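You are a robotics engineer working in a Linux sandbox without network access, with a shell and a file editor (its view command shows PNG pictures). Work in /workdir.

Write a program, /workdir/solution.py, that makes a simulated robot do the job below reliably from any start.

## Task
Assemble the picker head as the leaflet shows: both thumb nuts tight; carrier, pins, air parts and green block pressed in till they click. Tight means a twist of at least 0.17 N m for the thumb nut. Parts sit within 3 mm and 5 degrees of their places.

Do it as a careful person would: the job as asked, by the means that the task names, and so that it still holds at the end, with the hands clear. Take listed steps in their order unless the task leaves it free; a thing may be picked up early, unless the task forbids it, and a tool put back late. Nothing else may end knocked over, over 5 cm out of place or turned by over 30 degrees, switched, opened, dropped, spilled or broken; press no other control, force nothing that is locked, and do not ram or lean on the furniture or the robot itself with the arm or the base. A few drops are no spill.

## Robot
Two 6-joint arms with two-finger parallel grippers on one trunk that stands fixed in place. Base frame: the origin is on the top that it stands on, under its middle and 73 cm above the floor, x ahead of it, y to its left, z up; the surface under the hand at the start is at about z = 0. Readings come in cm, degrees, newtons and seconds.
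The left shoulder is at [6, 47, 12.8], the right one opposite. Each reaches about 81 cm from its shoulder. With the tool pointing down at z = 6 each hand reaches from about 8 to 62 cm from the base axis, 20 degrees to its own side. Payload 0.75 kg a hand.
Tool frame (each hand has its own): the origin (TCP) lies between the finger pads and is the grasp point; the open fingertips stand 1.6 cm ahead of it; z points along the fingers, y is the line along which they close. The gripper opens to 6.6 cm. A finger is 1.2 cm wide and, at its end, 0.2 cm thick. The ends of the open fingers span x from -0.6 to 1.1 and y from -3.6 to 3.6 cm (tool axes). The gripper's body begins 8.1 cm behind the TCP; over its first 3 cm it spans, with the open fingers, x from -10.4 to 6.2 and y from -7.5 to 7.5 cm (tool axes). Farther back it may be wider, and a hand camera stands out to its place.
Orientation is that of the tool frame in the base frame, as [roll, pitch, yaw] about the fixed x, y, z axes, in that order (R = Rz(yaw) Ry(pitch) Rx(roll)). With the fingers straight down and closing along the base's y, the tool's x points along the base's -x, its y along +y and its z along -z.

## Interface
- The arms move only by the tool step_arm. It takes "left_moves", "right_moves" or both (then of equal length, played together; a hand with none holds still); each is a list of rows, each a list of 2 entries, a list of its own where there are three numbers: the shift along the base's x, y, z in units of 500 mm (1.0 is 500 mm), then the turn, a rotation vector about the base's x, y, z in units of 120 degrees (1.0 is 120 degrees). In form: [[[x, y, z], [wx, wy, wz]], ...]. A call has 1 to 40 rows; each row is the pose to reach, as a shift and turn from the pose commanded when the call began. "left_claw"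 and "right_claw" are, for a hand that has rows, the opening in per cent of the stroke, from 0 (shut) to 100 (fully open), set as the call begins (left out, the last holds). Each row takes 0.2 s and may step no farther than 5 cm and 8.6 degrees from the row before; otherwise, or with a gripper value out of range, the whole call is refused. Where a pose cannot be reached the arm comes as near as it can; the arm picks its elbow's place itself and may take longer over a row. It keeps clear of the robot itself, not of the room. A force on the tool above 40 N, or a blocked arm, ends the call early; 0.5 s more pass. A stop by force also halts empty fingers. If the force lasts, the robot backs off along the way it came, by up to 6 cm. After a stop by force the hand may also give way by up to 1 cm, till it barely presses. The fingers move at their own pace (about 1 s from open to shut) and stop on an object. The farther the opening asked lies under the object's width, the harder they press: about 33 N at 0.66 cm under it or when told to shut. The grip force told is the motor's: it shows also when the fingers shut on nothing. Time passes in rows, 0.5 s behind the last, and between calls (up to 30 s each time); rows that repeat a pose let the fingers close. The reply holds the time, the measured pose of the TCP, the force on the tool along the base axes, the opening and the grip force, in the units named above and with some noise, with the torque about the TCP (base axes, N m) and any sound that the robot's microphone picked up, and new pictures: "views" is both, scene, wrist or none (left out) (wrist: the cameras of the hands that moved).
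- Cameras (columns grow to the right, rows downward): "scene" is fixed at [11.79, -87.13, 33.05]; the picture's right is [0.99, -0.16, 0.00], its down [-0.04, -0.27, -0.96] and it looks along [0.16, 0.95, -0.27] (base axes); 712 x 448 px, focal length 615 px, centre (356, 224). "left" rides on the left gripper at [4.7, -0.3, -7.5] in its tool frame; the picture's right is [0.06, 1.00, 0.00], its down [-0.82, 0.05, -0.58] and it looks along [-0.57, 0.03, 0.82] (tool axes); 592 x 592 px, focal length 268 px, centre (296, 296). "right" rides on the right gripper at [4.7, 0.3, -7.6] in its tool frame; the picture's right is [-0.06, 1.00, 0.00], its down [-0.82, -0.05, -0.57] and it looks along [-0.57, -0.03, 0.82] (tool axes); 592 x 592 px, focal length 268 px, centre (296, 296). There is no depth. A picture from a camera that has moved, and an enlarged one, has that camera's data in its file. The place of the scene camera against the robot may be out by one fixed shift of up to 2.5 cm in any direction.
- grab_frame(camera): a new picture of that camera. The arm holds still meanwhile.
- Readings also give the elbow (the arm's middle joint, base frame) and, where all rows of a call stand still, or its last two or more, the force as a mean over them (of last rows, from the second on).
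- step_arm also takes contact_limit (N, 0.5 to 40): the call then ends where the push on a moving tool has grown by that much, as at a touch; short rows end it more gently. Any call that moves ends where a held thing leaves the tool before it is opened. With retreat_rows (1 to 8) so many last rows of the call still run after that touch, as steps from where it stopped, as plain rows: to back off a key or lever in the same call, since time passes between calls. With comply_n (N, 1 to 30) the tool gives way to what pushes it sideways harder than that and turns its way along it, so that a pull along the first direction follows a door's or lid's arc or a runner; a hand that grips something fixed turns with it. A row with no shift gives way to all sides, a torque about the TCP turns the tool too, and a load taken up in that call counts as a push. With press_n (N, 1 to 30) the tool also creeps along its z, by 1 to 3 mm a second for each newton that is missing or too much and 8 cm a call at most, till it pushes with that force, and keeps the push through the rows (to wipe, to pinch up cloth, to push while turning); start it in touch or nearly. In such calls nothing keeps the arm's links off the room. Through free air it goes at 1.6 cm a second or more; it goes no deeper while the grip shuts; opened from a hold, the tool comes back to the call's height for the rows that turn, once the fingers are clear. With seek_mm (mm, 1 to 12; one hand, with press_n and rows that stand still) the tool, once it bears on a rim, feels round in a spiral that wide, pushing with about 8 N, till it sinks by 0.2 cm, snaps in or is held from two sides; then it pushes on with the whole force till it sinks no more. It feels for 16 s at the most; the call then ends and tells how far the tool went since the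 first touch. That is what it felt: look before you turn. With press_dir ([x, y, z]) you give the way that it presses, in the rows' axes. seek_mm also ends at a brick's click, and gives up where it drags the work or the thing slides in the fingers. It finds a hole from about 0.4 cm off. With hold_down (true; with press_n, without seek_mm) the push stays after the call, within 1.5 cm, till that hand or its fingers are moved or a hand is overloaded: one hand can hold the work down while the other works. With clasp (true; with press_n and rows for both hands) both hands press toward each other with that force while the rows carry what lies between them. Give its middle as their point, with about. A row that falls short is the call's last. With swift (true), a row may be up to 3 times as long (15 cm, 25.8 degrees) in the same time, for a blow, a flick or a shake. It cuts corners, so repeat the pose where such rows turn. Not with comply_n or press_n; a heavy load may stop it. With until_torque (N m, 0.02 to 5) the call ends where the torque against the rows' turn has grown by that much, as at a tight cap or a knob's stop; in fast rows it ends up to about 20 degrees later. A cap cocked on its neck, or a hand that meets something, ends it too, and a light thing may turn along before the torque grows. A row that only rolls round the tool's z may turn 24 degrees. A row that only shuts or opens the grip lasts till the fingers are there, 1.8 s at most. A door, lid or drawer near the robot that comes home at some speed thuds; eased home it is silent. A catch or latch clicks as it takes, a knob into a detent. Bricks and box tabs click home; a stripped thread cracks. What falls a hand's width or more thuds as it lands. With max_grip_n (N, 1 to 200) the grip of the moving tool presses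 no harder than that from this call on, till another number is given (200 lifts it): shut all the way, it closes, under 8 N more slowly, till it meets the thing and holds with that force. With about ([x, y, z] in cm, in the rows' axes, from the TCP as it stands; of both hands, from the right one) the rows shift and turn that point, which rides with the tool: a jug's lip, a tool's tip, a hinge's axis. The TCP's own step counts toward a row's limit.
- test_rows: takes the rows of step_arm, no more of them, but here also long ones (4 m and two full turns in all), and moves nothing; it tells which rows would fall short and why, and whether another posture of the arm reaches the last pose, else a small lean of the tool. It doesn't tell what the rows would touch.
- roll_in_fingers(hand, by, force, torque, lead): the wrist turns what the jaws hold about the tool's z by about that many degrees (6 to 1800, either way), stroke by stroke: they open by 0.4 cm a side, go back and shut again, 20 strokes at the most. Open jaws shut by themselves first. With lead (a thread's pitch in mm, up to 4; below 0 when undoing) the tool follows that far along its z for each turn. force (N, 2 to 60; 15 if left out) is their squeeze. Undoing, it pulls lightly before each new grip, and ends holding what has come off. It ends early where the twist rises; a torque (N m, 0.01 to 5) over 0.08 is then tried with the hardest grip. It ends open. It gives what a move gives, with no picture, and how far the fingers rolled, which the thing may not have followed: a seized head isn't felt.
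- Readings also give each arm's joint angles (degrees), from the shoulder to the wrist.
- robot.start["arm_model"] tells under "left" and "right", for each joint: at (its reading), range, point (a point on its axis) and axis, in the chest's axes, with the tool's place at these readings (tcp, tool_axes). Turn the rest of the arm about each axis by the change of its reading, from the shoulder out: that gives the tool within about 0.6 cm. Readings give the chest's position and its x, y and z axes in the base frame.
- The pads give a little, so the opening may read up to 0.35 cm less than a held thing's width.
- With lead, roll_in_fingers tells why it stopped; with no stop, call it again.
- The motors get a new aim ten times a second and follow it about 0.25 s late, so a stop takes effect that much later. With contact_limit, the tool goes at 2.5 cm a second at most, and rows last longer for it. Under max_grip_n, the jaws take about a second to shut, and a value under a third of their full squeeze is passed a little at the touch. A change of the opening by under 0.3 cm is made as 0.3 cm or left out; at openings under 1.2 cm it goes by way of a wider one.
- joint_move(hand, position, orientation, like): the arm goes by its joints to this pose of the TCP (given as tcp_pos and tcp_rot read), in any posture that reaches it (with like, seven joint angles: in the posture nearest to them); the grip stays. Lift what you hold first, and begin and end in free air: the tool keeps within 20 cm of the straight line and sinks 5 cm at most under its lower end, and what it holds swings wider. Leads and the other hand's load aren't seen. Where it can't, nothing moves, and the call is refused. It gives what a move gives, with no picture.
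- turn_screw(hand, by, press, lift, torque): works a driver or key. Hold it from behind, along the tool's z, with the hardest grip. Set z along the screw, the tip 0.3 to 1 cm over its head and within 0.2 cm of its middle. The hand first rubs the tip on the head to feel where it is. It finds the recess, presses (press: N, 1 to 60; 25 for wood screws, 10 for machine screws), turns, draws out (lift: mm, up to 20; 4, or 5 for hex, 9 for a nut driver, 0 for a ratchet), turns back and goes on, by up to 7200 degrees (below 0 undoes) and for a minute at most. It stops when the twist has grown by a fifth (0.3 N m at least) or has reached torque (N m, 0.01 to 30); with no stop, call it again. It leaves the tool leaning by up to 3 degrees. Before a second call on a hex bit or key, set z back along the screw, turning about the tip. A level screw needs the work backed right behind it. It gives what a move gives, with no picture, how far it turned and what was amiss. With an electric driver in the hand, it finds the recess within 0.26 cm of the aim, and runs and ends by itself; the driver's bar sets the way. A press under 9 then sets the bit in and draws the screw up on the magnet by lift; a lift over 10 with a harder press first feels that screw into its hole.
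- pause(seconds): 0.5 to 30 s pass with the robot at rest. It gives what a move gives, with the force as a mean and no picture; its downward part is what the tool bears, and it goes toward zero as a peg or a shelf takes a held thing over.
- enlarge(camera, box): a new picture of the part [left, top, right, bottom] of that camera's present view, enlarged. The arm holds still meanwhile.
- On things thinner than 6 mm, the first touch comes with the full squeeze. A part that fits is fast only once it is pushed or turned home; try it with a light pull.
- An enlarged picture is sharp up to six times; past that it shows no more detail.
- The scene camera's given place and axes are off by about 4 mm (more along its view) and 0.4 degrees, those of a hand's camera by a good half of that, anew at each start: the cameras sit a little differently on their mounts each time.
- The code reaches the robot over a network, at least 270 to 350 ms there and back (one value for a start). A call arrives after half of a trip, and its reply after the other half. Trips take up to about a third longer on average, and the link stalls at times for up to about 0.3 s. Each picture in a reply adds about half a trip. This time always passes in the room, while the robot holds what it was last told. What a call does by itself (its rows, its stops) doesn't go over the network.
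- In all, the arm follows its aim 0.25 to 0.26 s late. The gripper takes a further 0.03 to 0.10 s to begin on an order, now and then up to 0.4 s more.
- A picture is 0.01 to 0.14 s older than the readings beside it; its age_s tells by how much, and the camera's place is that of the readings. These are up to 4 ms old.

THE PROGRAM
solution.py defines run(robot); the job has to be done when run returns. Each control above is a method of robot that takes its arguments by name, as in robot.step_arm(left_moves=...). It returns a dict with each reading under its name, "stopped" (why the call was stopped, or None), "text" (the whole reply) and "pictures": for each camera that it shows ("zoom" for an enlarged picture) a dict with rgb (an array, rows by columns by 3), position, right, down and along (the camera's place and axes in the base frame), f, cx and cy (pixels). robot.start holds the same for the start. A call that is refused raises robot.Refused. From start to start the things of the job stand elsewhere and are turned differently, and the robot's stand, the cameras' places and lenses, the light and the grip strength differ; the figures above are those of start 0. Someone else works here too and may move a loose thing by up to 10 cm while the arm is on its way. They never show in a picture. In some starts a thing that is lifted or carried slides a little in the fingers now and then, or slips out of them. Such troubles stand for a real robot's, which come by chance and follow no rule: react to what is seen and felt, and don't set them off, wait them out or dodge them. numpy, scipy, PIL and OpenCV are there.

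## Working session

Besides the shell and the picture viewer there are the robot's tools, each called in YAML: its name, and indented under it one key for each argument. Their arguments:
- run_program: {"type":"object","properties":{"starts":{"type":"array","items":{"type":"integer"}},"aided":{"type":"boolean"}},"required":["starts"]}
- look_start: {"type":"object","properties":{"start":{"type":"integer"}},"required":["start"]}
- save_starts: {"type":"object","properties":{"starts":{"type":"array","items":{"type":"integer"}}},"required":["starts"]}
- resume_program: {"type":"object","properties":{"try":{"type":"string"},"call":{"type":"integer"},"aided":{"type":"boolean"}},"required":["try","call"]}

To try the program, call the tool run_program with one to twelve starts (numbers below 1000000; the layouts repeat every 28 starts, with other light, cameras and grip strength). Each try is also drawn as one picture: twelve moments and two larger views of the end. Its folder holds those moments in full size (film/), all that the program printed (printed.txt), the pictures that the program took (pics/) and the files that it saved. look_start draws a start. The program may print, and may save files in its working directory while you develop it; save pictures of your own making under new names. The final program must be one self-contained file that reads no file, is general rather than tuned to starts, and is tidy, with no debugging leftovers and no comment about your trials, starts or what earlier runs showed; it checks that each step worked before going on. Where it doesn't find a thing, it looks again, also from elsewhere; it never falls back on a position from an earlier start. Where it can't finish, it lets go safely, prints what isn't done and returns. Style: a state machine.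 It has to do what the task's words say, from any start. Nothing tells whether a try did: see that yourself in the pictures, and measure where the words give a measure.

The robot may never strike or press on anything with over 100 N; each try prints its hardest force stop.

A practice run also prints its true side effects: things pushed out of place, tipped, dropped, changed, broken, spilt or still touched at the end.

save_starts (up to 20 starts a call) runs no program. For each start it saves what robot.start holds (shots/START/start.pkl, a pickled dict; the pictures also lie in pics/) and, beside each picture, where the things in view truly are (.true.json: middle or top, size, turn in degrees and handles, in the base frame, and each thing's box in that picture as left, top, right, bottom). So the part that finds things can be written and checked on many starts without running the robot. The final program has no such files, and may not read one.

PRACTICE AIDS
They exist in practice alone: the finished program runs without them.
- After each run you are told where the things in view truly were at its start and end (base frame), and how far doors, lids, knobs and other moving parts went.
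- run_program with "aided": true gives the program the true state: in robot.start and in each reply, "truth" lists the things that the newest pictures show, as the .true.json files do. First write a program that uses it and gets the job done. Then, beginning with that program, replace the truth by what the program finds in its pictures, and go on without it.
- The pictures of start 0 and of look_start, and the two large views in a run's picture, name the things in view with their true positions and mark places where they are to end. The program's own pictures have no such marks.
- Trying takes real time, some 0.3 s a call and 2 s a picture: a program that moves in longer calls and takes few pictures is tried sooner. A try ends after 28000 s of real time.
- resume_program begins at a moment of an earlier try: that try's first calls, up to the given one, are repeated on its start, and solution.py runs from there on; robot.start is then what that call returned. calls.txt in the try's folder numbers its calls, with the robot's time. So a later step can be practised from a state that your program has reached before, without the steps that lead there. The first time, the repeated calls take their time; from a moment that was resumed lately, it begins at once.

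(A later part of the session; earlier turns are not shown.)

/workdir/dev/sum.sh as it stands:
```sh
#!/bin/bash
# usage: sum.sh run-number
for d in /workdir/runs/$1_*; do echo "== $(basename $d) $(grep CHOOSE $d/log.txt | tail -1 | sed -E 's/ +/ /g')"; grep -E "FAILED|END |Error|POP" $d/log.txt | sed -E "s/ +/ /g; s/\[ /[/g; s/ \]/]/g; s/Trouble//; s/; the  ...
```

run_program:
  starts: [41,44,32,28,29,30,33,34,36,38]
  aided: true

```text
start 41: the program ran to its end; ended at 1925 s after 782 calls; force stops 1, the hardest at 40 N; side effects: none; picture: runs/046_start41/film.png
truly, at the start (base frame, cm): insulating plate middle [47.8, 15.5, 2.0], turned -90.0 degrees; cylinder block middle [24.7, -12.5, 2.9], turned 94.0 degrees; return spring middle [33.3, 5.8, 1.9], turned -5.0 degrees; brass piston middle [19.0, 7.7, 1.0], turned -83.0 degrees; end plate middle [39.4, 15.5, 2.0], turned -90.0 degrees; code reader middle [26.9, -32.2, 3.4], turned 167.0 degrees; thumb nut middle [17.0, -0.1, 0.8], turned -42.0 degrees; thumb nut middle [36.7, -35.9, 1.6], turned 30.0 degrees; pin carrier middle [29.2, -24.6, 2.0], turned -44.0 degrees; gripper pin middle [48.5, -23.0, 3.6], turned -90.0 degrees; gripper pin middle [48.5, -26.0, 3.6], turned -90.0 degrees; gripper pin middle [48.5, -29.0, 3.6], turned -90.0 degrees; gripper pin middle [48.5, -32.0, 3.6], turned -90.0 degrees; air fitting middle [45.3, -20.9, 1.5], turned 9.0 degrees; air silencer middle [49.7, -34.9, 1.5], turned -110.0 degrees; terminal block middle [35.8, -27.2, 1.6], turned 139.0 degrees
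truly, at the end (base frame, cm): insulating plate middle [42.5, -6.0, 3.0], turned -90.0 degrees; cylinder block middle [42.5, -6.0, 5.7], turned -90.0 degrees; brass piston middle [42.5, -6.0, 9.1], turned -29.0 degrees; end plate middle [42.5, -6.0, 8.4], turned -90.0 degrees; code reader middle [45.2, 2.1, 4.0], turned 90.0 degrees; thumb nut middle [42.5, -1.5, 9.6], turned -160.0 degrees; thumb nut middle [42.5, -10.5, 9.6], turned -59.0 degrees; pin carrier middle [42.5, -6.1, 12.0], turned 90.0 degrees; gripper pin middle [41.2, -4.8, 14.5], turned -120.0 degrees; gripper pin middle [43.7, -7.3, 14.5], turned -90.0 degrees; gripper pin middle [41.2, -7.3, 14.5], turned -30.0 degrees; gripper pin middle [43.7, -4.8, 14.6], turned -75.0 degrees; air fitting middle [38.9, 1.8, 3.5], turned -46.0 degrees; air silencer middle [38.9, -13.8, 3.5], turned 61.0 degrees; terminal block middle [45.0, -14.2, 3.3], turned -90.0 degrees; yellow towel middle [34.5, -52.6, 2.7], its own corners [[26.9, -45.6, 0.7], [35.3, -54.8, 0.3], [40.8, -64.4, 0.3], [29.0, -48.6, 2.7]], 21% lying open
The picker head is assembled.

start 44: the program ran to its end; ended at 1923 s after 813 calls; force stops 0; side effects: none; picture: runs/046_start44/film.png
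truly, at the start (base frame, cm): insulating plate middle [47.8, 15.5, 2.0], turned -90.0 degrees; cylinder block middle [23.9, 12.6, 2.9], turned -39.0 degrees; return spring middle [31.9, -3.8, 1.9], turned -85.0 degrees; brass piston middle [24.3, 3.2, 2.7], turned -154.0 degrees; end plate middle [39.4, 15.5, 2.0], turned -90.0 degrees; code reader middle [44.3, -36.3, 3.4], turned -178.0 degrees; thumb nut middle [19.2, -6.4, 0.8], turned 169.0 degrees; thumb nut middle [43.1, -19.0, 1.6], turned -3.0 degrees; pin carrier middle [24.4, -24.7, 1.2], turned -134.0 degrees; gripper pin middle [48.5, -23.0, 3.6], turned -90.0 degrees; gripper pin middle [48.5, -26.0, 3.6], turned -90.0 degrees; gripper pin middle [48.5, -29.0, 3.6], turned -90.0 degrees; gripper pin middle [48.5, -32.0, 3.6], turned -90.0 degrees; air fitting middle [32.0, -23.5, 1.5], turned -80.0 degrees; air silencer middle [53.2, -36.2, 1.1], turned 84.0 degrees; terminal block middle [36.0, -28.3, 1.6], turned -68.0 degrees
truly, at the end (base frame, cm): insulating plate middle [42.4, -6.0, 3.0], turned -90.0 degrees; cylinder block middle [42.5, -6.0, 5.7], turned 90.0 degrees; brass piston middle [42.5, -6.0, 9.1], turned -168.0 degrees; end plate middle [42.5, -6.0, 8.4], turned 90.0 degrees; code reader middle [45.2, 2.1, 4.0], turned 90.0 degrees; thumb nut middle [42.5, -1.5, 9.6], turned 58.0 degrees; thumb nut middle [42.5, -10.5, 9.6], turned -161.0 degrees; pin carrier middle [42.5, -6.0, 12.0], turned 90.0 degrees; gripper pin middle [41.2, -4.8, 14.5], turned -104.0 degrees; gripper pin middle [43.7, -7.3, 14.5], turned -105.0 degrees; gripper pin middle [41.2, -7.3, 14.5], turned -31.0 degrees; gripper pin middle [43.7, -4.8, 14.6], turned -75.0 degrees; air fitting middle [38.9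, 1.8, 3.5], turned 91.0 degrees; air silencer middle [38.9, -13.8, 3.5], turned -180.0 degrees; terminal block middle [45.0, -14.2, 3.3], turned -90.0 degrees; yellow towel middle [34.5, -52.6, 2.7], its own corners [[26.9, -45.6, 0.7], [35.3, -54.8, 0.3], [40.8, -64.4, 0.3], [29.0, -48.6, 2.7]], 21% lying open
The picker head is assembled.

start 32: the program ran to its end; ended at 1905 s after 811 calls; force stops 0; side effects: none; picture: runs/046_start32/film.png
truly, at the start (base frame, cm): insulating plate middle [42.8, 25.5, 2.0], turned -90.0 degrees; cylinder block middle [18.8, 26.1, 2.9], turned 29.0 degrees; return spring middle [26.9, 17.9, 1.9], turned 39.0 degrees; brass piston middle [22.1, 0.1, 3.5], turned 32.0 degrees; end plate middle [34.4, 25.5, 2.0], turned -90.0 degrees; code reader middle [50.8, -23.1, 1.5], turned -106.0 degrees; thumb nut middle [15.1, 1.7, 0.8], turned -169.0 degrees; thumb nut middle [40.0, -17.2, 1.6], turned -120.0 degrees; pin carrier middle [19.6, -19.1, 1.5], turned 86.0 degrees; gripper pin middle [43.5, -13.0, 3.6], turned -90.0 degrees; gripper pin middle [43.5, -16.0, 3.6], turned -90.0 degrees; gripper pin middle [43.5, -19.0, 3.6], turned -90.0 degrees; gripper pin middle [43.5, -22.0, 3.6], turned -90.0 degrees; air fitting middle [47.4, -27.9, 0.7], turned 113.0 degrees; air silencer middle [18.0, -13.3, 0.7], turned 6.0 degrees; terminal block middle [28.3, -12.0, 1.6], turned -165.0 degrees
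truly, at the end (base frame, cm): insulating plate middle [37.4, 4.0, 3.0], turned 90.0 degrees; cylinder block middle [37.4, 4.0, 5.7], turned 90.0 degrees; brass piston middle [37.4, 4.0, 9.1], turned -94.0 degrees; end plate middle [37.4, 4.0, 8.4], turned 90.0 degrees; code reader middle [40.1, 12.2, 4.0], turned -90.0 degrees; thumb nut middle [37.5, 8.5, 9.6], turned 103.0 degrees; pin carrier middle [37.4, 4.0, 12.0], turned 0.0 degrees; gripper pin middle [36.1, 5.2, 14.6], turned -121.0 degrees; gripper pin middle [38.6, 2.7, 14.5], turned -121.0 degrees; gripper pin middle [36.1, 2.8, 14.5], turned -135.0 degrees; gripper pin middle [38.6, 5.2, 14.6], turned -90.0 degrees; air fitting middle [33.9, 11.8, 3.5], turned 125.0 degrees; air silencer middle [33.9, -3.8, 3.5], turned 58.0 degrees; terminal block middle [40.0, -4.2, 3.3], turned -90.0 degrees; yellow towel middle [29.5, -42.6, 2.7], its own corners [[21.9, -35.6, 0.7], [30.3, -44.8, 0.3], [35.8, -54.4, 0.3], [24.0, -38.6, 2.7]], 21% lying open
The picker head is assembled.

start 28: the simulator could not run this start; take another

start 29: the program ran to its end; ended at 1903 s after 760 calls; force stops 0; side effects: none; picture: runs/046_start29/film.png
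truly, at the start (base frame, cm): insulating plate middle [37.8, 30.5, 2.0], turned -90.0 degrees; cylinder block middle [21.0, 30.5, 3.1], turned -90.0 degrees; return spring middle [7.3, 3.4, 1.1], turned 7.0 degrees; brass piston middle [18.1, 7.3, 3.5], turned 90.0 degrees; end plate middle [29.4, 30.5, 2.0], turned -90.0 degrees; code reader middle [47.2, -19.6, 1.2], turned 3.0 degrees; thumb nut middle [13.1, 20.8, 0.8], turned 100.0 degrees; thumb nut middle [16.5, -13.6, 1.6], turned -24.0 degrees; pin carrier middle [25.4, -13.8, 2.0], turned -65.0 degrees; gripper pin middle [38.5, -8.0, 3.6], turned -90.0 degrees; gripper pin middle [38.5, -11.0, 3.6], turned -90.0 degrees; gripper pin middle [38.5, -14.0, 3.6], turned -90.0 degrees; gripper pin middle [38.5, -17.0, 3.6], turned -90.0 degrees; air fitting middle [22.1, -20.9, 1.5], turned 137.0 degrees; air silencer middle [18.4, -21.6, 1.5], turned -160.0 degrees; terminal block middle [14.3, -2.6, 1.1], turned 180.0 degrees
truly, at the end (base frame, cm): insulating plate middle [32.5, 9.0, 3.0], turned -90.0 degrees; cylinder block middle [32.5, 9.1, 5.7], turned 90.0 degrees; brass piston middle [32.5, 9.0, 9.1], turned 118.0 degrees; end plate middle [32.5, 8.9, 8.4], turned 90.0 degrees; code reader middle [35.1, 17.2, 4.0], turned -90.0 degrees; thumb nut middle [32.5, 4.5, 9.6], turned -29.0 degrees; thumb nut middle [32.5, 13.5, 9.6], turned 67.0 degrees; pin carrier middle [32.5, 9.0, 12.0], turned -180.0 degrees; gripper pin middle [33.7, 10.2, 14.6], turned -106.0 degrees; gripper pin middle [31.2, 10.2, 14.5], turned -105.0 degrees; gripper pin middle [33.7, 7.7, 14.6], turned -105.0 degrees; gripper pin middle [31.2, 7.7, 14.5], turned -154.0 degrees; air fitting middle [28.9, 16.8, 3.5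], turned 166.0 degrees; air silencer middle [28.9, 1.2, 3.5], turned -177.0 degrees; terminal block middle [35.1, 0.8, 3.3], turned -89.0 degrees; yellow towel middle [24.5, -37.6, 2.7], its own corners [[16.9, -30.5, 0.7], [25.3, -39.8, 0.3], [30.8, -49.4, 0.3], [19.0, -33.6, 2.7]], 21% lying open
air fitting: stopped in row 5 (right hand): the held thing left the tool; the commanded pose is now the measured one
cylinder block: it is not where it was
end plate: stopped in row 5 (left hand): the held thing left the tool; the commanded pose is now the measured one
The picker head is assembled.

start 30: the program ran to its end; ended at 2932 s after 1165 calls; force stops 1, the hardest at 40 N; side effects: none; picture: runs/046_start30/film.png
truly, at the start (base frame, cm): insulating plate middle [42.8, 20.5, 2.0], turned -90.0 degrees; cylinder block middle [11.3, 8.9, 2.3], turned -65.0 degrees; return spring middle [12.8, -4.2, 1.1], turned 127.0 degrees; brass piston middle [28.9, 15.3, 3.5], turned -16.0 degrees; end plate middle [34.4, 20.5, 2.0], turned -90.0 degrees; code reader middle [41.8, -31.4, 3.4], turned 83.0 degrees; thumb nut middle [28.5, 8.2, 1.6], turned 60.0 degrees; thumb nut middle [29.7, -14.0, 1.6], turned 159.0 degrees; pin carrier middle [21.2, -14.6, 2.0], turned 16.0 degrees; gripper pin middle [43.5, -18.0, 3.6], turned -90.0 degrees; gripper pin middle [43.5, -21.0, 3.6], turned -90.0 degrees; gripper pin middle [43.5, -24.0, 3.6], turned -90.0 degrees; gripper pin middle [43.5, -27.0, 3.6], turned -90.0 degrees; air fitting middle [46.5, -27.8, 1.5], turned -176.0 degrees; air silencer middle [26.0, -25.5, 1.5], turned 88.0 degrees; terminal block middle [47.3, -15.0, 1.5], turned 0.0 degrees
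truly, at the end (base frame, cm): insulating plate middle [37.5, -0.9, 3.0], turned 90.0 degrees; cylinder block middle [37.6, -1.0, 5.7], turned -90.0 degrees; brass piston middle [37.5, -1.0, 9.1], turned -68.0 degrees; end plate middle [37.6, -1.0, 8.4], turned 90.0 degrees; code reader middle [40.1, 7.3, 4.0], turned 90.0 degrees; thumb nut middle [37.5, -5.4, 9.6], turned 15.0 degrees; thumb nut middle [37.5, 3.6, 9.6], turned 144.0 degrees; pin carrier middle [37.5, -1.0, 12.0], turned 0.0 degrees; gripper pin middle [43.5, -18.0, 3.6], turned -90.0 degrees; gripper pin middle [43.5, -21.0, 3.6], turned -90.0 degrees; gripper pin middle [24.7, -27.9, 3.1], turned -102.0 degrees; gripper pin middle [43.5, -27.0, 3.6], turned -90.0 degrees; air fitting middle [33.9, 6.9, 3.5], turned 93.0 degrees; air silencer middle [33.9, -8.7, 3.5], turned 45.0 degrees; terminal block middle [40.1, -9.1, 3.3], turned -90.0 degrees; yellow towel middle [29.5, -47.5, 2.7], its own corners [[21.9, -40.5, 0.7], [30.3, -49.8, 0.3], [35.8, -59.4, 0.3], [24.0, -43.6, 2.7]], 21% lying open
piston: it is not where it was
piston: it is not where it was
piston: the fingers missed it
piston: it is not where it was
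piston: the fingers missed it
piston: the fingers missed it
piston: the fingers missed it
piston: it is not where it was
piston: the fingers missed it
piston: the fingers missed it
end plate: it does not go in
pin: it does not click
pin: the hand has no room at the seat
pin: the hand has no room at the seat
pin: the hand has no room at the seat
pin: the hand has no room at the seat
pin: the hand has no room at the seat
pin: the hand has no room at the seat
pin: the hand has no room at the seat
pin: the hand has no room at the seat
pin: the hand has no room at the seat
pin: the hand has no room at the seat
pin: the hand has no room at the seat
pin: the hand has no room at the seat
Not mounted: pin, pin, pin, pin

start 33: the program ran to its end; ended at 2050 s after 884 calls; force stops 0; side effects: none; picture: runs/046_start33/film.png
truly, at the start (base frame, cm): insulating plate middle [42.8, 20.5, 2.0], turned -90.0 degrees; cylinder block middle [26.0, 20.5, 3.1], turned -90.0 degrees; return spring middle [18.1, 14.1, 1.1], turned -88.0 degrees; brass piston middle [13.0, 1.9, 2.7], turned -64.0 degrees; end plate middle [34.4, 20.5, 2.0], turned -90.0 degrees; code reader middle [24.5, -9.0, 3.4], turned 63.0 degrees; thumb nut middle [18.0, -2.7, 0.8], turned 123.0 degrees; thumb nut middle [19.6, -15.6, 1.1], turned 134.0 degrees; pin carrier middle [29.1, -20.7, 2.0], turned -54.0 degrees; gripper pin middle [43.5, -18.0, 3.6], turned -90.0 degrees; gripper pin middle [43.5, -21.0, 3.6], turned -90.0 degrees; gripper pin middle [43.5, -24.0, 3.6], turned -90.0 degrees; gripper pin middle [43.5, -27.0, 3.6], turned -90.0 degrees; air fitting middle [32.9, -13.7, 1.5], turned -18.0 degrees; air silencer middle [35.0, -33.3, 0.8], turned 142.0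 degrees; terminal block middle [38.8, -30.2, 1.6], turned 10.0 degrees
truly, at the end (base frame, cm): insulating plate middle [37.5, -1.0, 3.0], turned 90.0 degrees; cylinder block middle [37.5, -1.0, 5.7], turned 90.0 degrees; brass piston middle [37.5, -1.0, 9.1], turned -124.0 degrees; end plate middle [37.6, -1.0, 8.4], turned 90.0 degrees; code reader middle [40.2, 7.2, 4.0], turned 90.0 degrees; thumb nut middle [37.5, -5.5, 9.6], turned 170.0 degrees; thumb nut middle [37.5, 3.5, 9.6], turned -43.0 degrees; pin carrier middle [37.5, -1.0, 12.0], turned 90.0 degrees; gripper pin middle [36.2, 0.3, 14.5], turned -135.0 degrees; gripper pin middle [38.7, -2.2, 14.6], turned 15.0 degrees; gripper pin middle [36.2, -2.3, 14.5], turned -134.0 degrees; gripper pin middle [38.7, 0.3, 14.6], turned -61.0 degrees; air fitting middle [33.9, 6.8, 3.5], turned 93.0 degrees; air silencer middle [33.9, -8.8, 3.5], turned 59.0 degrees; terminal block middle [40.1, -9.2, 3.3], turned -90.0 degrees; yellow towel middle [29.5, -47.6, 2.7], its own corners [[21.9, -40.6, 0.7], [30.3, -49.8, 0.3], [35.8, -59.4, 0.3], [24.0, -43.6, 2.7]], 21% lying open
cylinder block: it does not go in
The picker head is assembled.

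start 34: the program ran to its end; ended at 2072 s after 819 calls; force stops 0; side effects: none; picture: runs/046_start34/film.png
truly, at the start (base frame, cm): insulating plate middle [37.8, 25.5, 2.0], turned -90.0 degrees; cylinder block middle [15.4, 23.6, 3.0], turned -168.0 degrees; return spring middle [13.2, -1.4, 1.1], turned 89.0 degrees; brass piston middle [20.7, 3.1, 3.5], turned 113.0 degrees; end plate middle [29.4, 25.5, 2.0], turned -90.0 degrees; code reader middle [16.2, -21.3, 3.4], turned 46.0 degrees; thumb nut middle [8.3, 6.9, 0.8], turned 98.0 degrees; thumb nut middle [29.2, -25.7, 1.6], turned -166.0 degrees; pin carrier middle [13.7, -11.4, 1.5], turned 68.0 degrees; gripper pin middle [38.5, -13.0, 3.6], turned -90.0 degrees; gripper pin middle [38.5, -16.0, 3.6], turned -90.0 degrees; gripper pin middle [38.5, -19.0, 3.6], turned -90.0 degrees; gripper pin middle [38.5, -22.0, 3.6], turned -90.0 degrees; air fitting middle [38.2, -10.1, 1.5], turned -109.0 degrees; air silencer middle [35.4, -21.8, 1.5], turned 38.0 degrees; terminal block middle [23.8, -25.3, 1.6], turned 165.0 degrees
truly, at the end (base frame, cm): insulating plate middle [32.6, 4.0, 3.0], turned -90.0 degrees; cylinder block middle [32.5, 4.0, 5.7], turned 90.0 degrees; brass piston middle [32.5, 4.0, 9.1], turned -39.0 degrees; end plate middle [32.5, 4.0, 8.4], turned -90.0 degrees; code reader middle [35.1, 12.2, 4.0], turned -90.0 degrees; thumb nut middle [32.5, 8.5, 9.6], turned -78.0 degrees; thumb nut middle [32.5, -0.5, 9.6], turned 86.0 degrees; pin carrier middle [32.5, 4.0, 12.0], turned 0.0 degrees; gripper pin middle [33.7, 5.3, 14.6], turned -106.0 degrees; gripper pin middle [31.2, 5.3, 14.5], turned -120.0 degrees; gripper pin middle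 [33.7, 2.8, 14.6], turned -90.0 degrees; gripper pin middle [31.3, 2.8, 14.5], turned -135.0 degrees; air fitting middle [28.9, 11.8, 3.5], turned -16.0 degrees; air silencer middle [28.9, -3.8, 3.5], turned 179.0 degrees; terminal block middle [35.1, -4.2, 3.3], turned -90.0 degrees; yellow towel middle [24.5, -42.6, 2.7], its own corners [[16.9, -35.5, 0.7], [25.3, -44.8, 0.3], [30.8, -54.4, 0.3], [19.0, -38.6, 2.7]], 21% lying open
air silencer: the fingers missed it
air fitting: stopped in row 3 (right hand): the held thing left the tool; the commanded pose is now the measured one
end plate: it does not go in
The picker head is assembled.

start 36: the program ran to its end; ended at 1738 s after 721 calls; force stops 0; side effects: none; picture: runs/046_start36/film.png
truly, at the start (base frame, cm): insulating plate middle [37.8, 30.5, 2.0], turned -90.0 degrees; cylinder block middle [21.0, 30.5, 3.1], turned -90.0 degrees; return spring middle [13.4, 12.2, 1.1], turned 93.0 degrees; brass piston middle [9.0, 27.1, 1.0], turned 90.0 degrees; end plate middle [29.4, 30.5, 2.0], turned -90.0 degrees; code reader middle [34.8, -9.3, 3.4], turned -59.0 degrees; thumb nut middle [17.1, 3.9, 1.6], turned -161.0 degrees; thumb nut middle [25.7, -17.1, 1.6], turned -9.0 degrees; pin carrier middle [14.6, -10.8, 1.5], turned 98.0 degrees; gripper pin middle [38.5, -8.0, 3.6], turned -90.0 degrees; gripper pin middle [38.5, -11.0, 3.6], turned -90.0 degrees; gripper pin middle [38.5, -14.0, 3.6], turned -90.0 degrees; gripper pin middle [38.5, -17.0, 3.6], turned -90.0 degrees; air fitting middle [24.7, -6.9, 1.5], turned 28.0 degrees; air silencer middle [30.7, -24.1, 0.7], turned 77.0 degrees; terminal block middle [43.5, -20.7, 1.2], turned 29.0 degrees
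truly, at the end (base frame, cm): insulating plate middle [32.5, 9.1, 3.0], turned -90.0 degrees; cylinder block middle [32.5, 9.0, 5.7], turned -90.0 degrees; brass piston middle [32.5, 9.0, 9.1], turned 153.0 degrees; end plate middle [32.5, 9.1, 8.4], turned -90.0 degrees; code reader middle [35.1, 17.2, 4.0], turned -90.0 degrees; thumb nut middle [32.5, 4.5, 9.6], turned 8.0 degrees; thumb nut middle [32.5, 13.5, 9.6], turned -83.0 degrees; pin carrier middle [32.5, 9.0, 12.0], turned 0.0 degrees; gripper pin middle [33.8, 10.3, 14.5], turned -105.0 degrees; gripper pin middle [31.3, 10.3, 14.6], turned -134.0 degrees; gripper pin middle [33.8, 7.8, 14.5], turned -105.0 degrees; gripper pin middle [31.3, 7.8, 14.5], turned -121.0 degrees; air fitting middle [28.9, 16.8, 3.5], turned 126.0 degrees; air silencer middle [28.9, 1.2, 3.5], turned 134.0 degrees; terminal block middle [35.0, 0.8, 3.3], turned -90.0 degrees; yellow towel middle [24.5, -37.6, 2.7], its own corners [[16.9, -30.5, 0.7], [25.3, -39.8, 0.3], [30.8, -49.4, 0.3], [19.0, -33.6, 2.7]], 21% lying open
The picker head is assembled.

start 38: the simulator could not run this start; take another
```

```bash
cd /workdir; sh dev/sum.sh 046 220; cat dev/lg.sh; ls runs/046_start28 runs/046_start38; tail -3 runs/046_start28/log.txt runs/046_start38/log.txt; dmesg 2>/dev/null | tail -5
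```

```text
== 046_start28  58 111s CHOOSE 09:04
== 046_start29  751 1882s CHOOSE pin 09:21
 112 265s FAILED 1 ('stopped in row 5 (right hand): the held thing left the tool') -> recover
 276 637s FAILED 1 'it is not where it was' -> search
 372 843s FAILED 1 ('stopped in row 5 (left hand): the held thing left the tool') -> recover
 760 1903s END carrier [0. 0. 12.] t1 y-180.0 | pin [1.2 1.2 14.6] t1 y-106.0 | pin [-1.3 1.2 14.5] t1 y-105.0 | pin [1.2 -1.3 14.6] t2 y-105.0 | pin [-1.3 -1.3 14.5] t0 y-154.0
== 046_start30 1033 2730s CHOOSE pin carrier 09:44
 390 954s FAILED 1 'it is not where it was' -> search
 415 1045s FAILED 2 'it is not where it was' -> search
 428 1084s FAILED 3 ('the fingers missed it') -> recover
 439 1113s FAILED 4 'it is not where it was' -> search
 456 1169s FAILED 5 ('the fingers missed it') -> recover
 475 1214s FAILED 6 ('the fingers missed it') -> recover
 502 1294s FAILED 7 ('the fingers missed it') -> recover
 513 1322s FAILED 8 'it is not where it was' -> search
 539 1404s FAILED 9 ('the fingers missed it') -> recover
 558 1455s FAILED 10 ('the fingers missed it') -> recover
 672 1745s FAILED 1 ('it does not go in') -> recover
1077 2812s FAILED 1 ('it does not click') -> recover
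1084 2822s FAILED 2 ('the hand has no room at the seat') -> recover
1090 2829s FAILED 3 ('the hand has no room at the seat') -> recover
1096 2835s FAILED 4 ('the hand has no room at the seat') -> recover
1102 2842s FAILED 5 ('the hand has no room at the seat') -> recover
1108 2849s FAILED 6 ('the hand has no room at the seat') -> recover
1114 2856s FAILED 7 ('the hand has no room at the seat') -> recover
1120 2863s FAILED 8 ('the hand has no room at the seat') -> recover
1126 2870s FAILED 9 ('the hand has no room at the seat') -> recover
1132 2877s FAILED 10 ('the hand has no room at the seat') -> recover
1138 2884s FAILED 11 ('the hand has no room at the seat') -> recover
1144 2891s FAILED 12 ('the hand has no room at the seat') -> recover
1150 2899s FAILED 13 ('the hand has no room at the seat') -> give_up
1165 2932s END carrier [0. 0. 12.] t1 y0.0
== 046_start32  802 1885s CHOOSE pin 09:15
 811 1905s END carrier [-0.1 0. 12.] t0 y0.0 | pin [-1.4 1.2 14.6] t2 y-121.0 | pin [1.1 -1.3 14.5] t0 y-121.0 | pin [-1.4 -1.2 14.5] t1 y-135.0 | pin [1.1 1.2 14.6] t1 y-90.0
== 046_start33  875 2030s CHOOSE pin 09:44
 305 678s FAILED 1 ('it does not go in') -> recover
 884 2050s END carrier [0. 0. 12.] t1 y90.0 | pin [-1.3 1.3 14.5] t1 y-135.0 | pin [1.2 -1.2 14.6] t0 y15.0 | pin [-1.3 -1.3 14.5] t2 y-134.0 | pin [1.2 1.3 14.6] t1 y-61.0
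== 046_start34  810 2052s CHOOSE pin 09:44
 79 219s FAILED 1 ('the fingers missed it') -> recover
 144 389s FAILED 1 ('stopped in row 3 (right hand): the held thing left the tool') -> recover
 422 995s FAILED 1 ('it does not go in') -> recover
 819 2072s END carrier [0. 0. 12.] t0 y0.0 | pin [1.2 1.3 14.6] t0 y-106.0 | pin [-1.3 1.3 14.5] t1 y-120.0 | pin [1.2 -1.2 14.6] t2 y-90.0 | pin [-1.2 -1.2 14.5] t0 y-135.0
== 046_start36  712 1717s CHOOSE pin 09:25
 721 1737s END carrier [0. 0. 12.] t0 y0.0 | pin [1.3 1.3 14.5] t0 y-105.0 | pin [-1.2 1.3 14.6] t0 y-134.0 | pin [1.3 -1.2 14.5] t0 y-105.0 | pin [-1.2 -1.2 14.5] t0 y-121.0
== 046_start38 
== 046_start41  773 1904s CHOOSE pin 09:17
 782 1925s END carrier [0. -0.1 12.] t0 y90.0 | pin [-1.3 1.2 14.5] t0 y-120.0 | pin [1.2 -1.3 14.5] t0 y-90.0 | pin [-1.3 -1.3 14.5] t0 y-30.0 | pin [1.2 1.2 14.6] t0 y-75.0
== 046_start44  804 1903s CHOOSE pin 09:28
 813 1923s END carrier [0. 0. 12.] t1 y90.0 | pin [-1.3 1.2 14.5] t1 y-104.0 | pin [1.2 -1.3 14.5] t1 y-105.0 | pin [-1.3 -1.3 14.5] t1 y-31.0 | pin [1.2 1.2 14.6] t1 y-75.0
#!/bin/bash
# usage: lg.sh [from-call] [grep -v pattern] [dir]
d=${3:-$(ls -d /workdir/runs/* | tail -1)}
awk -v c=${1:-0} '$1>=c' $d/log.txt | grep -v -E "${2:-xxxx}" | sed -E 's/ +/ /g; s/\[ /[/g; s/ \]/]/g' | cut -c1-220
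runs/046_start28:
log.txt
pics
printed.txt
solution.py
st

runs/046_start38:
log.txt
pics
printed.txt
solution.pytail: option used in invalid context -- 3
```

```bash
cd /workdir && sh dev/lg.sh 370 'localise|slide|PLAN|STEADY' runs/046_start30 | awk '$1<600' | cut -c1-200 | head -170
```

```text
 373 854s agree piston 0.58
 373 854s agree piston 0.48
 373 854s agree piston 0.33
 373 854s agree piston 0.40
 373 854s sightings piston 0.58[-8.6 16.3 3.6] 0.48[-12.2 -38.4 1.3] 0.40[-7.5 -33.1 1.4] 0.33[-5.6 -32.2 2.1] cpu 9
 377 891s recognise piston [-8.62 16.34 3.54] z[0. -0. 1.] x[0.99 0.14 -0.] TRUE-est [0. -0. -0.] tilt 0 yaw -16.0 cpu 1.1
 377 891s agree piston 0.54
 377 891s recognise piston [-8.63 16.33 3.51] z[0. -0. 1.] x[1. -0.02 -0.] TRUE-est [0. -0. -0.] tilt 0 yaw -16.0 cpu 0.7
 377 891s agree piston 0.54
 377 891s agree piston 0.58
 377 891s agree piston 0.58
 377 891s agree piston 0.48
 377 891s agree piston 0.65
 377 891s sightings piston 0.65[-8.9 9.9 3.8] 0.58[-8.6 16.3 3.6] 0.58[-8. -13.1 3.7] 0.48[-12.2 -38.4 1.3] cpu 6
 380 925s recognise piston [-8.97 9.91 3.8] z[0.08 0.44 0.9] x[1. -0.05 -0.06] TRUE-est [0.4 6.4 -0.3] tilt 0 yaw -16.0 cpu 1.5
 380 925s agree piston 0.21
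 380 925s recognise piston [-8.12 9.34 3.71] z[0.5 0.04 0.87] x[0.86 0.05 -0.5] TRUE-est [-0.5 7. -0.2] tilt 0 yaw -16.0 cpu 0.5
 380 925s agree piston 0.55
 383 931s recognise piston [-8.61 16.33 3.54] z[0. 0. 1.] x[1. 0.08 -0.] TRUE-est [0. -0. -0.] tilt 0 yaw -16.0 cpu 0.7
 383 931s agree piston 0.56
 383 931s recognise piston [-8.62 16.34 3.52] z[0. -0. 1.] x[1. -0. -0.] TRUE-est [0. -0. -0.] tilt 0 yaw -16.0 cpu 0.3
 383 931s agree piston 0.56
 387 942s recognise piston [-8.31 -12.98 3.75] z[-0.3 -0.02 0.95] x[0.95 0.04 0.31] TRUE-est [-0.3 29.3 -0.2] tilt 0 yaw -16.0 cpu 1.3
 387 942s agree piston 0.25
 387 942s recognise piston [-7.85 -13.97 3.71] z[-0.03 -0.52 0.85] x[1. 0.05 0.06] TRUE-est [-0.7 30.3 -0.2] tilt 0 yaw -16.0 cpu 0.7
 387 942s agree piston 0.61
 387 942s leg piston right cost 0.5 final 1 pick [-7.92 -15.3 5.88] z[0.01 0.28 -0.96] x[0.05 0.96 0.28] open 2.7 place [0. 0.01 11.64] z[0. 0.26 -0.97] x[0. -0.97 -0.26] cpu 0.0
 387 942s APPROACH piston 
 390 954s recognise piston [-7.94 -13.97 3.62] z[-0.07 -0.55 0.83] x[1. -0.06 0.05] TRUE-est [-0.7 30.3 -0.1] tilt 0 yaw -16.0 cpu 1.3
 390 954s agree piston 0.30
 390 954s recognise piston [-7.4 -13.31 3.8] z[0.27 -0.18 0.94] x[0.96 -0.01 -0.28] TRUE-est [-1.2 29.6 -0.3] tilt 0 yaw -16.0 cpu 0.7
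 390 954s agree piston 0.40
 390 954s FAILED 1 'it is not where it was' -> search
 390 954s SEARCH piston 
 392 959s agree piston 0.49
 392 959s agree piston 0.38
 392 959s agree piston 0.47
 392 959s agree piston 0.37
 392 959s sightings piston 0.49[-7.6 -12.9 3.7] 0.47[-16.1 -38.6 1.] 0.37[-11.4 -35.8 0.9] cpu 4
 400 982s agree piston 0.58
 400 982s agree piston 0.45
 400 982s agree piston 0.48
 400 982s agree piston 0.34
 400 982s sightings piston 0.58[-8. -13.3 3.7] 0.48[-2.5 -39.6 1.9] 0.45[-17.1 -38.3 0.9] 0.34[-12.2 -37.2 0.9] cpu 10
 403 1008s recognise piston [-8.01 -13.38 3.76] z[-0.13 -0.2 0.97] x[0.98 0.12 0.16] TRUE-est [-0.6 29.7 -0.3] tilt 0 yaw -16.0 cpu 1.3
 403 1008s agree piston 0.28
 403 1008s recognise piston [-7.88 -12.21 3.69] z[-0.03 0.47 0.88] x[0.99 0.14 -0.05] TRUE-est [-0.7 28.5 -0.2] tilt 0 yaw -16.0 cpu 0.8
 403 1008s agree piston 0.65
 403 1008s leg piston right cost 0.4 final 1 pick [-7.95 -10.99 5.93] z[0.01 -0.23 -0.97] x[0.06 -0.97 0.23] open 2.7 place [0. 0.01 11.64] z[0. 0.26 -0.97] x[0. -0.97 -0.26] cpu 0.0
 403 1008s APPROACH piston 
 406 1020s recognise piston [-7.87 -12.2 3.71] z[-0.03 0.48 0.88] x[0.99 0.12 -0.03] TRUE-est [-0.7 28.5 -0.2] tilt 0 yaw -16.0 cpu 1.3
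 406 1020s agree piston 0.37
 406 1020s recognise piston [-7.94 -13.21 3.78] z[-0.1 -0.13 0.99] x[0.99 0.08 0.11] TRUE-est [-0.7 29.5 -0.3] tilt 0 yaw -16.0 cpu 0.8
 406 1020s agree piston 0.76
 406 1020s leg piston right cost 0.4 final 1 pick [-8.1 -13.41 6.31] z[0.18 0.24 -0.95] x[-0.58 -0.76 -0.3] open 2.7 place [0.08 0.14 11.63] z[0.07 0.12 -0.99] x[-0.5 -0.86 -0.14] cpu 0.0
 406 1020s APPROACH piston 
 409 1027s recognise piston [-7.9 -13.18 3.74] z[-0.08 -0.12 0.99] x[0.99 0.09 0.09] TRUE-est [-0.7 29.5 -0.2] tilt 0 yaw -16.0 cpu 1.1
 409 1027s agree piston 0.41
 409 1027s recognise piston [-8.38 -13.45 3.7] z[-0.36 -0.25 0.9] x[0.93 -0.01 0.37] TRUE-est [-0.2 29.7 -0.2] tilt 0 yaw -16.0 cpu 0.8
 409 1027s agree piston 0.65
 409 1027s leg piston right cost 0.5 final 1 pick [-9.4 -14.15 5.91] z[0.25 0.17 -0.95] x[0.79 0.54 0.3] open 2.7 place [0.08 0.14 11.63] z[0.07 0.12 -0.99] x[-0.5 -0.86 -0.14] cpu 0.0
 409 1027s APPROACH piston 
 412 1037s recognise piston [-8.39 -13.44 3.73] z[-0.35 -0.24 0.9] x[0.93 -0.02 0.36] TRUE-est [-0.2 29.7 -0.2] tilt 0 yaw -16.0 cpu 1.4
 412 1037s agree piston 0.28
 412 1037s recognise piston [-7.62 -13.07 3.77] z[0.15 -0.04 0.99] x[0.99 0. -0.15] TRUE-est [-1. 29.4 -0.3] tilt 0 yaw -16.0 cpu 0.6
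 412 1037s agree piston 0.57
 412 1037s leg piston right cost 0.3 final 1 pick [-7.4 -13.13 6.3] z[-0.28 0.08 -0.96] x[0.92 -0.26 -0.29] open 2.7 place [0.08 0.14 11.63] z[0.07 0.12 -0.99] x[-0.5 -0.86 -0.14] cpu 0.0
 412 1037s APPROACH piston 
 415 1045s recognise piston [-7.63 -13.11 3.78] z[0.14 -0.07 0.99] x[0.99 -0. -0.14] TRUE-est [-1. 29.4 -0.3] tilt 0 yaw -16.0 cpu 1.3
 415 1045s agree piston 0.45
 415 1045s recognise piston [-7.35 -13.08 3.76] z[0.36 -0.05 0.93] x[0.93 0.06 -0.36] TRUE-est [-1.3 29.4 -0.3] tilt 0 yaw -16.0 cpu 0.9
 415 1045s agree piston 0.55
 415 1045s FAILED 2 'it is not where it was' -> search
 415 1045s SEARCH piston 
 417 1051s agree piston 0.59
 417 1051s agree piston 0.41
 417 1051s agree piston 0.34
 417 1051s agree piston 0.37
 417 1051s sightings piston 0.59[-7.3 -13.3 3.7] 0.41[-1.9 -5.2 9.1] 0.37[-0.7 -9.6 3.7] cpu 5
 420 1065s recognise piston [-8.49 -13.03 3.74] z[-0.42 -0.01 0.91] x[0.91 0.03 0.42] TRUE-est [-0.1 29.3 -0.2] tilt 0 yaw -16.0 cpu 1.2
 420 1065s agree piston 0.70
 420 1065s leg piston right cost 0.3 final 1 pick [-9.57 -13.05 6.04] z[0.17 0. -0.99] x[0.98 0.02 0.17] open 2.7 place [0. 0.01 11.64] z[0. 0.26 -0.97] x[0. -0.97 -0.26] cpu 0.0
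 420 1065s APPROACH piston 
 423 1070s recognise piston [-8.51 -13.02 3.79] z[-0.42 -0. 0.91] x[0.91 0.07 0.42] TRUE-est [-0.1 29.3 -0.3] tilt 0 yaw -16.0 cpu 1.2
 423 1070s agree piston 0.38
 423 1070s recognise piston [-7.83 -13.08 3.7] z[-0.02 -0.05 1.] x[1. 0.02 0.02] TRUE-est [-0.8 29.4 -0.2] tilt 0 yaw -16.0 cpu 0.6
 423 1070s agree piston 0.68
 423 1070s leg piston right cost 0.2 final 1 pick [-8.03 -13.21 6.22] z[-0.12 0.05 -0.99] x[0.99 0.02 -0.12] open 2.7 place [0.08 0.14 11.63] z[0.07 0.12 -0.99] x[-0.5 -0.86 -0.14] cpu 0.0
 423 1070s GRASP piston 
 424 1076s grip 2.70 -> 2.69 0.1
 428 1084s grip 0.00 -> 0.00 25.6
 428 1084s FAILED 3 Trouble('the fingers missed it') -> recover
 428 1084s RECOVER piston 
 430 1087s grip 0.80 -> 0.80 0.0
 431 1090s SEARCH piston 
 433 1092s agree piston 0.79
 433 1092s agree piston 0.37
 433 1092s agree piston 0.25
 433 1092s agree piston 0.38
 433 1092s sightings piston 0.79[-7.8 -13. 3.5] 0.38[-4.8 -36.5 1.] cpu 3
 436 1106s recognise piston [-7.77 -12.97 3.57] z[-0. 0.01 1.] x[0.99 -0.14 0.] TRUE-est [-0.8 29.3 -0.1] tilt 0 yaw -16.0 cpu 1.1
 436 1106s agree piston 0.29
 436 1106s recognise piston [-8.54 -13.59 3.69] z[-0.39 -0.34 0.86] x[0.91 -0.03 0.41] TRUE-est [-0.1 29.9 -0.2] tilt 0 yaw -16.0 cpu 0.7
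 436 1106s agree piston 0.63
 436 1106s leg piston right cost 0.6 final 1 pick [-9.55 -14.45 5.86] z[0.17 0.24 -0.96] x[0.87 0.41 0.26] open 2.7 place [0. 0.01 11.64] z[0. 0.26 -0.97] x[0. -0.97 -0.26] cpu 0.0
 436 1106s APPROACH piston 
 439 1113s recognise piston [-8.46 -13.58 3.65] z[-0.37 -0.34 0.87] x[0.93 -0.05 0.37] TRUE-est [-0.1 29.9 -0.2] tilt 0 yaw -16.0 cpu 1.3
 439 1113s agree piston 0.36
 439 1113s recognise piston [-8.09 -13.51 3.79] z[-0.17 -0.3 0.94] x[0.97 0.09 0.2] TRUE-est [-0.5 29.8 -0.3] tilt 0 yaw -16.0 cpu 0.7
 439 1113s agree piston 0.42
 439 1113s FAILED 4 'it is not where it was' -> search
 439 1113s SEARCH piston 
 441 1119s agree piston 0.70
 441 1119s agree piston 0.50
 441 1119s agree piston 0.33
 441 1119s agree piston 0.33
 441 1119s sightings piston 0.70[-8.2 -13.1 3.7] 0.50[-6.5 -34.5 0.9] 0.33[-3. -36.1 1.] 0.33[-3.4 -9.7 3.9] cpu 4
 444 1134s recognise piston [-8.3 -13.05 3.79] z[-0.28 -0.03 0.96] x[0.96 -0.09 0.28] TRUE-est [-0.3 29.3 -0.3] tilt 0 yaw -16.0 cpu 1.2
 444 1134s agree piston 0.29
 444 1134s recognise piston [-7.35 -13.12 3.75] z[0.37 -0.08 0.93] x[0.93 0.05 -0.37] TRUE-est [-1.3 29.4 -0.3] tilt 0 yaw -16.0 cpu 0.7
 444 1134s agree piston 0.58
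 444 1134s leg piston right cost 0.4 final 1 pick [-6.4 -13.33 6.1] z[-0.12 0.03 -0.99] x[-0.97 0.21 0.13] open 2.7 place [0. 0.01 11.64] z[0. 0.26 -0.97] x[0. -0.97 -0.26] cpu 0.0
 444 1134s APPROACH piston 
 447 1145s recognise piston [-8.15 -12.84 3.92] z[-0.21 0.11 0.97] x[0.98 0.01 0.21] TRUE-est [-0.4 29.1 -0.4] tilt 0 yaw -16.0 cpu 1.3
 447 1145s agree piston 0.67
 447 1145s leg piston right cost 0.4 final 1 pick [-8.82 -12.49 6.34] z[0.09 -0.05 -0.99] x[0.88 -0.47 0.1] open 2.7 place [0.08 0.14 11.63] z[0.07 0.12 -0.99] x[-0.5 -0.86 -0.14] cpu 0.0
 447 1145s APPROACH piston 
 450 1154s recognise piston [-7.82 -13.03 3.55] z[0. -0. 1.] x[1. 0.02 -0.] TRUE-est [-0.8 29.3 -0.] tilt 0 yaw -16.0 cpu 1.3
 450 1154s agree piston 0.59
 450 1154s leg piston right cost 0.2 final 1 pick [-7.95 -12.96 6.08] z[-0.12 0.07 -0.99] x[0.87 -0.48 -0.14] open 2.7 place [0.08 0.14 11.63] z[0.07 0.12 -0.99] x[-0.5 -0.86 -0.14] cpu 0.0
 450 1154s GRASP piston 
 451 1158s grip 2.70 -> 2.70 0.1
 456 1169s grip 0.00 -> 0.00 25.4
 456 1169s FAILED 5 Trouble('the fingers missed it') -> recover
 456 1169s RECOVER piston 
 458 1172s grip 0.80 -> 0.80 0.0
 459 1174s SEARCH piston 
 461 1177s agree piston 0.62
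 461 1177s agree piston 0.48
 461 1177s agree piston 0.34
 461 1177s agree piston 0.33
 461 1177s sightings piston 0.62[-7.9 -13. 3.6] 0.48[-2.6 -5.7 8.8] 0.34[-2.6 -9.8 3.6] 0.33[-0.4 -9.5 3.7] cpu 4
 464 1191s recognise piston [-8.07 -12.73 3.73] z[-0.18 0.21 0.96] x[0.98 -0.04 0.19] TRUE-est [-0.5 29. -0.2] tilt 0 yaw -16.0 cpu 1.0
 464 1191s agree piston 0.67
 464 1191s leg piston right cost 0.2 final 1 pick [-8.62 -12.08 6.13] z[0.09 -0.11 -0.99] x[0.64 -0.75 0.14] open 2.7 place [0.08 0.14 11.63] z[0.07 0.12 -0.99] x[-0.5 -0.86 -0.14] cpu 0.0
 464 1191s APPROACH piston 
 467 1196s recognise piston [-8.06 -12.76 3.79] z[-0.17 0.18 0.97] x[0.98 -0.08 0.19] TRUE-est [-0.5 29.1 -0.3] tilt 0 yaw -16.0 cpu 1.0
 467 1196s agree piston 0.45
 467 1196s recognise piston [-7.83 -13.22 3.77] z[-0.03 -0.13 0.99] x[1. 0.03 0.03] TRUE-est [-0.8 29.5 -0.3] tilt 0 yaw -16.0 cpu 0.6
 467 1196s agree piston 0.72
 467 1196s leg piston right cost 0.3 final 1 pick [-7.91 -13.4 6.3] z[0.02 0.27 -0.96] x[0.05 -0.96 -0.27] open 2.7 place [0.08 0.14 11.63] z[0.07 0.12 -0.99] x[-0.5 -0.86 -0.14] cpu 0.0
 467 1196s APPROACH piston 
 470 1202s recognise piston [-7.75 -13.28 3.77] z[0.03 -0.18 0.98] x[1. 0.07 -0.02] TRUE-est [-0.8 29.6 -0.3] tilt 0 yaw -16.0 cpu 1.1
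 470 1202s agree piston 0.55
 470 1202s leg piston right cost 0.3 final 1 pick [-7.66 -13.59 6.28] z[-0.02 0.32 -0.95] x[-0.09 -0.95 -0.31] open 2.7 place [0.08 0.14 11.63] z[0.07 0.12 -0.99] x[-0.5 -0.86 -0.14] cpu 0.0
 470 1202s GRASP piston 
 471 1206s grip 2.70 -> 2.70 0.0
 475 1214s grip 0.00 -> 0.00 26.2
 475 1214s FAILED 6 Trouble('the fingers missed it') -> recover
 475 1214s RECOVER piston 
 477 1217s grip 0.80 -> 0.80 0.0
 478 1220s SEARCH piston 
 480 1222s agree piston 0.41
 480 1222s agree piston 0.43
 480 1222s agree piston 0.47
 480 1222s agree piston 0.41
 480 1222s sightings piston 0.47[-4.9 -3.8 3.8] 0.43[-4.9 -7.7 4.2] 0.41[-7.8 -12.9 3.5] 0.41[-7.8 -12.9 3.5] cpu 5
 488 1245s agree piston 0.56
 488 1245s agree piston 0.47
 488 1245s agree piston 0.40
```

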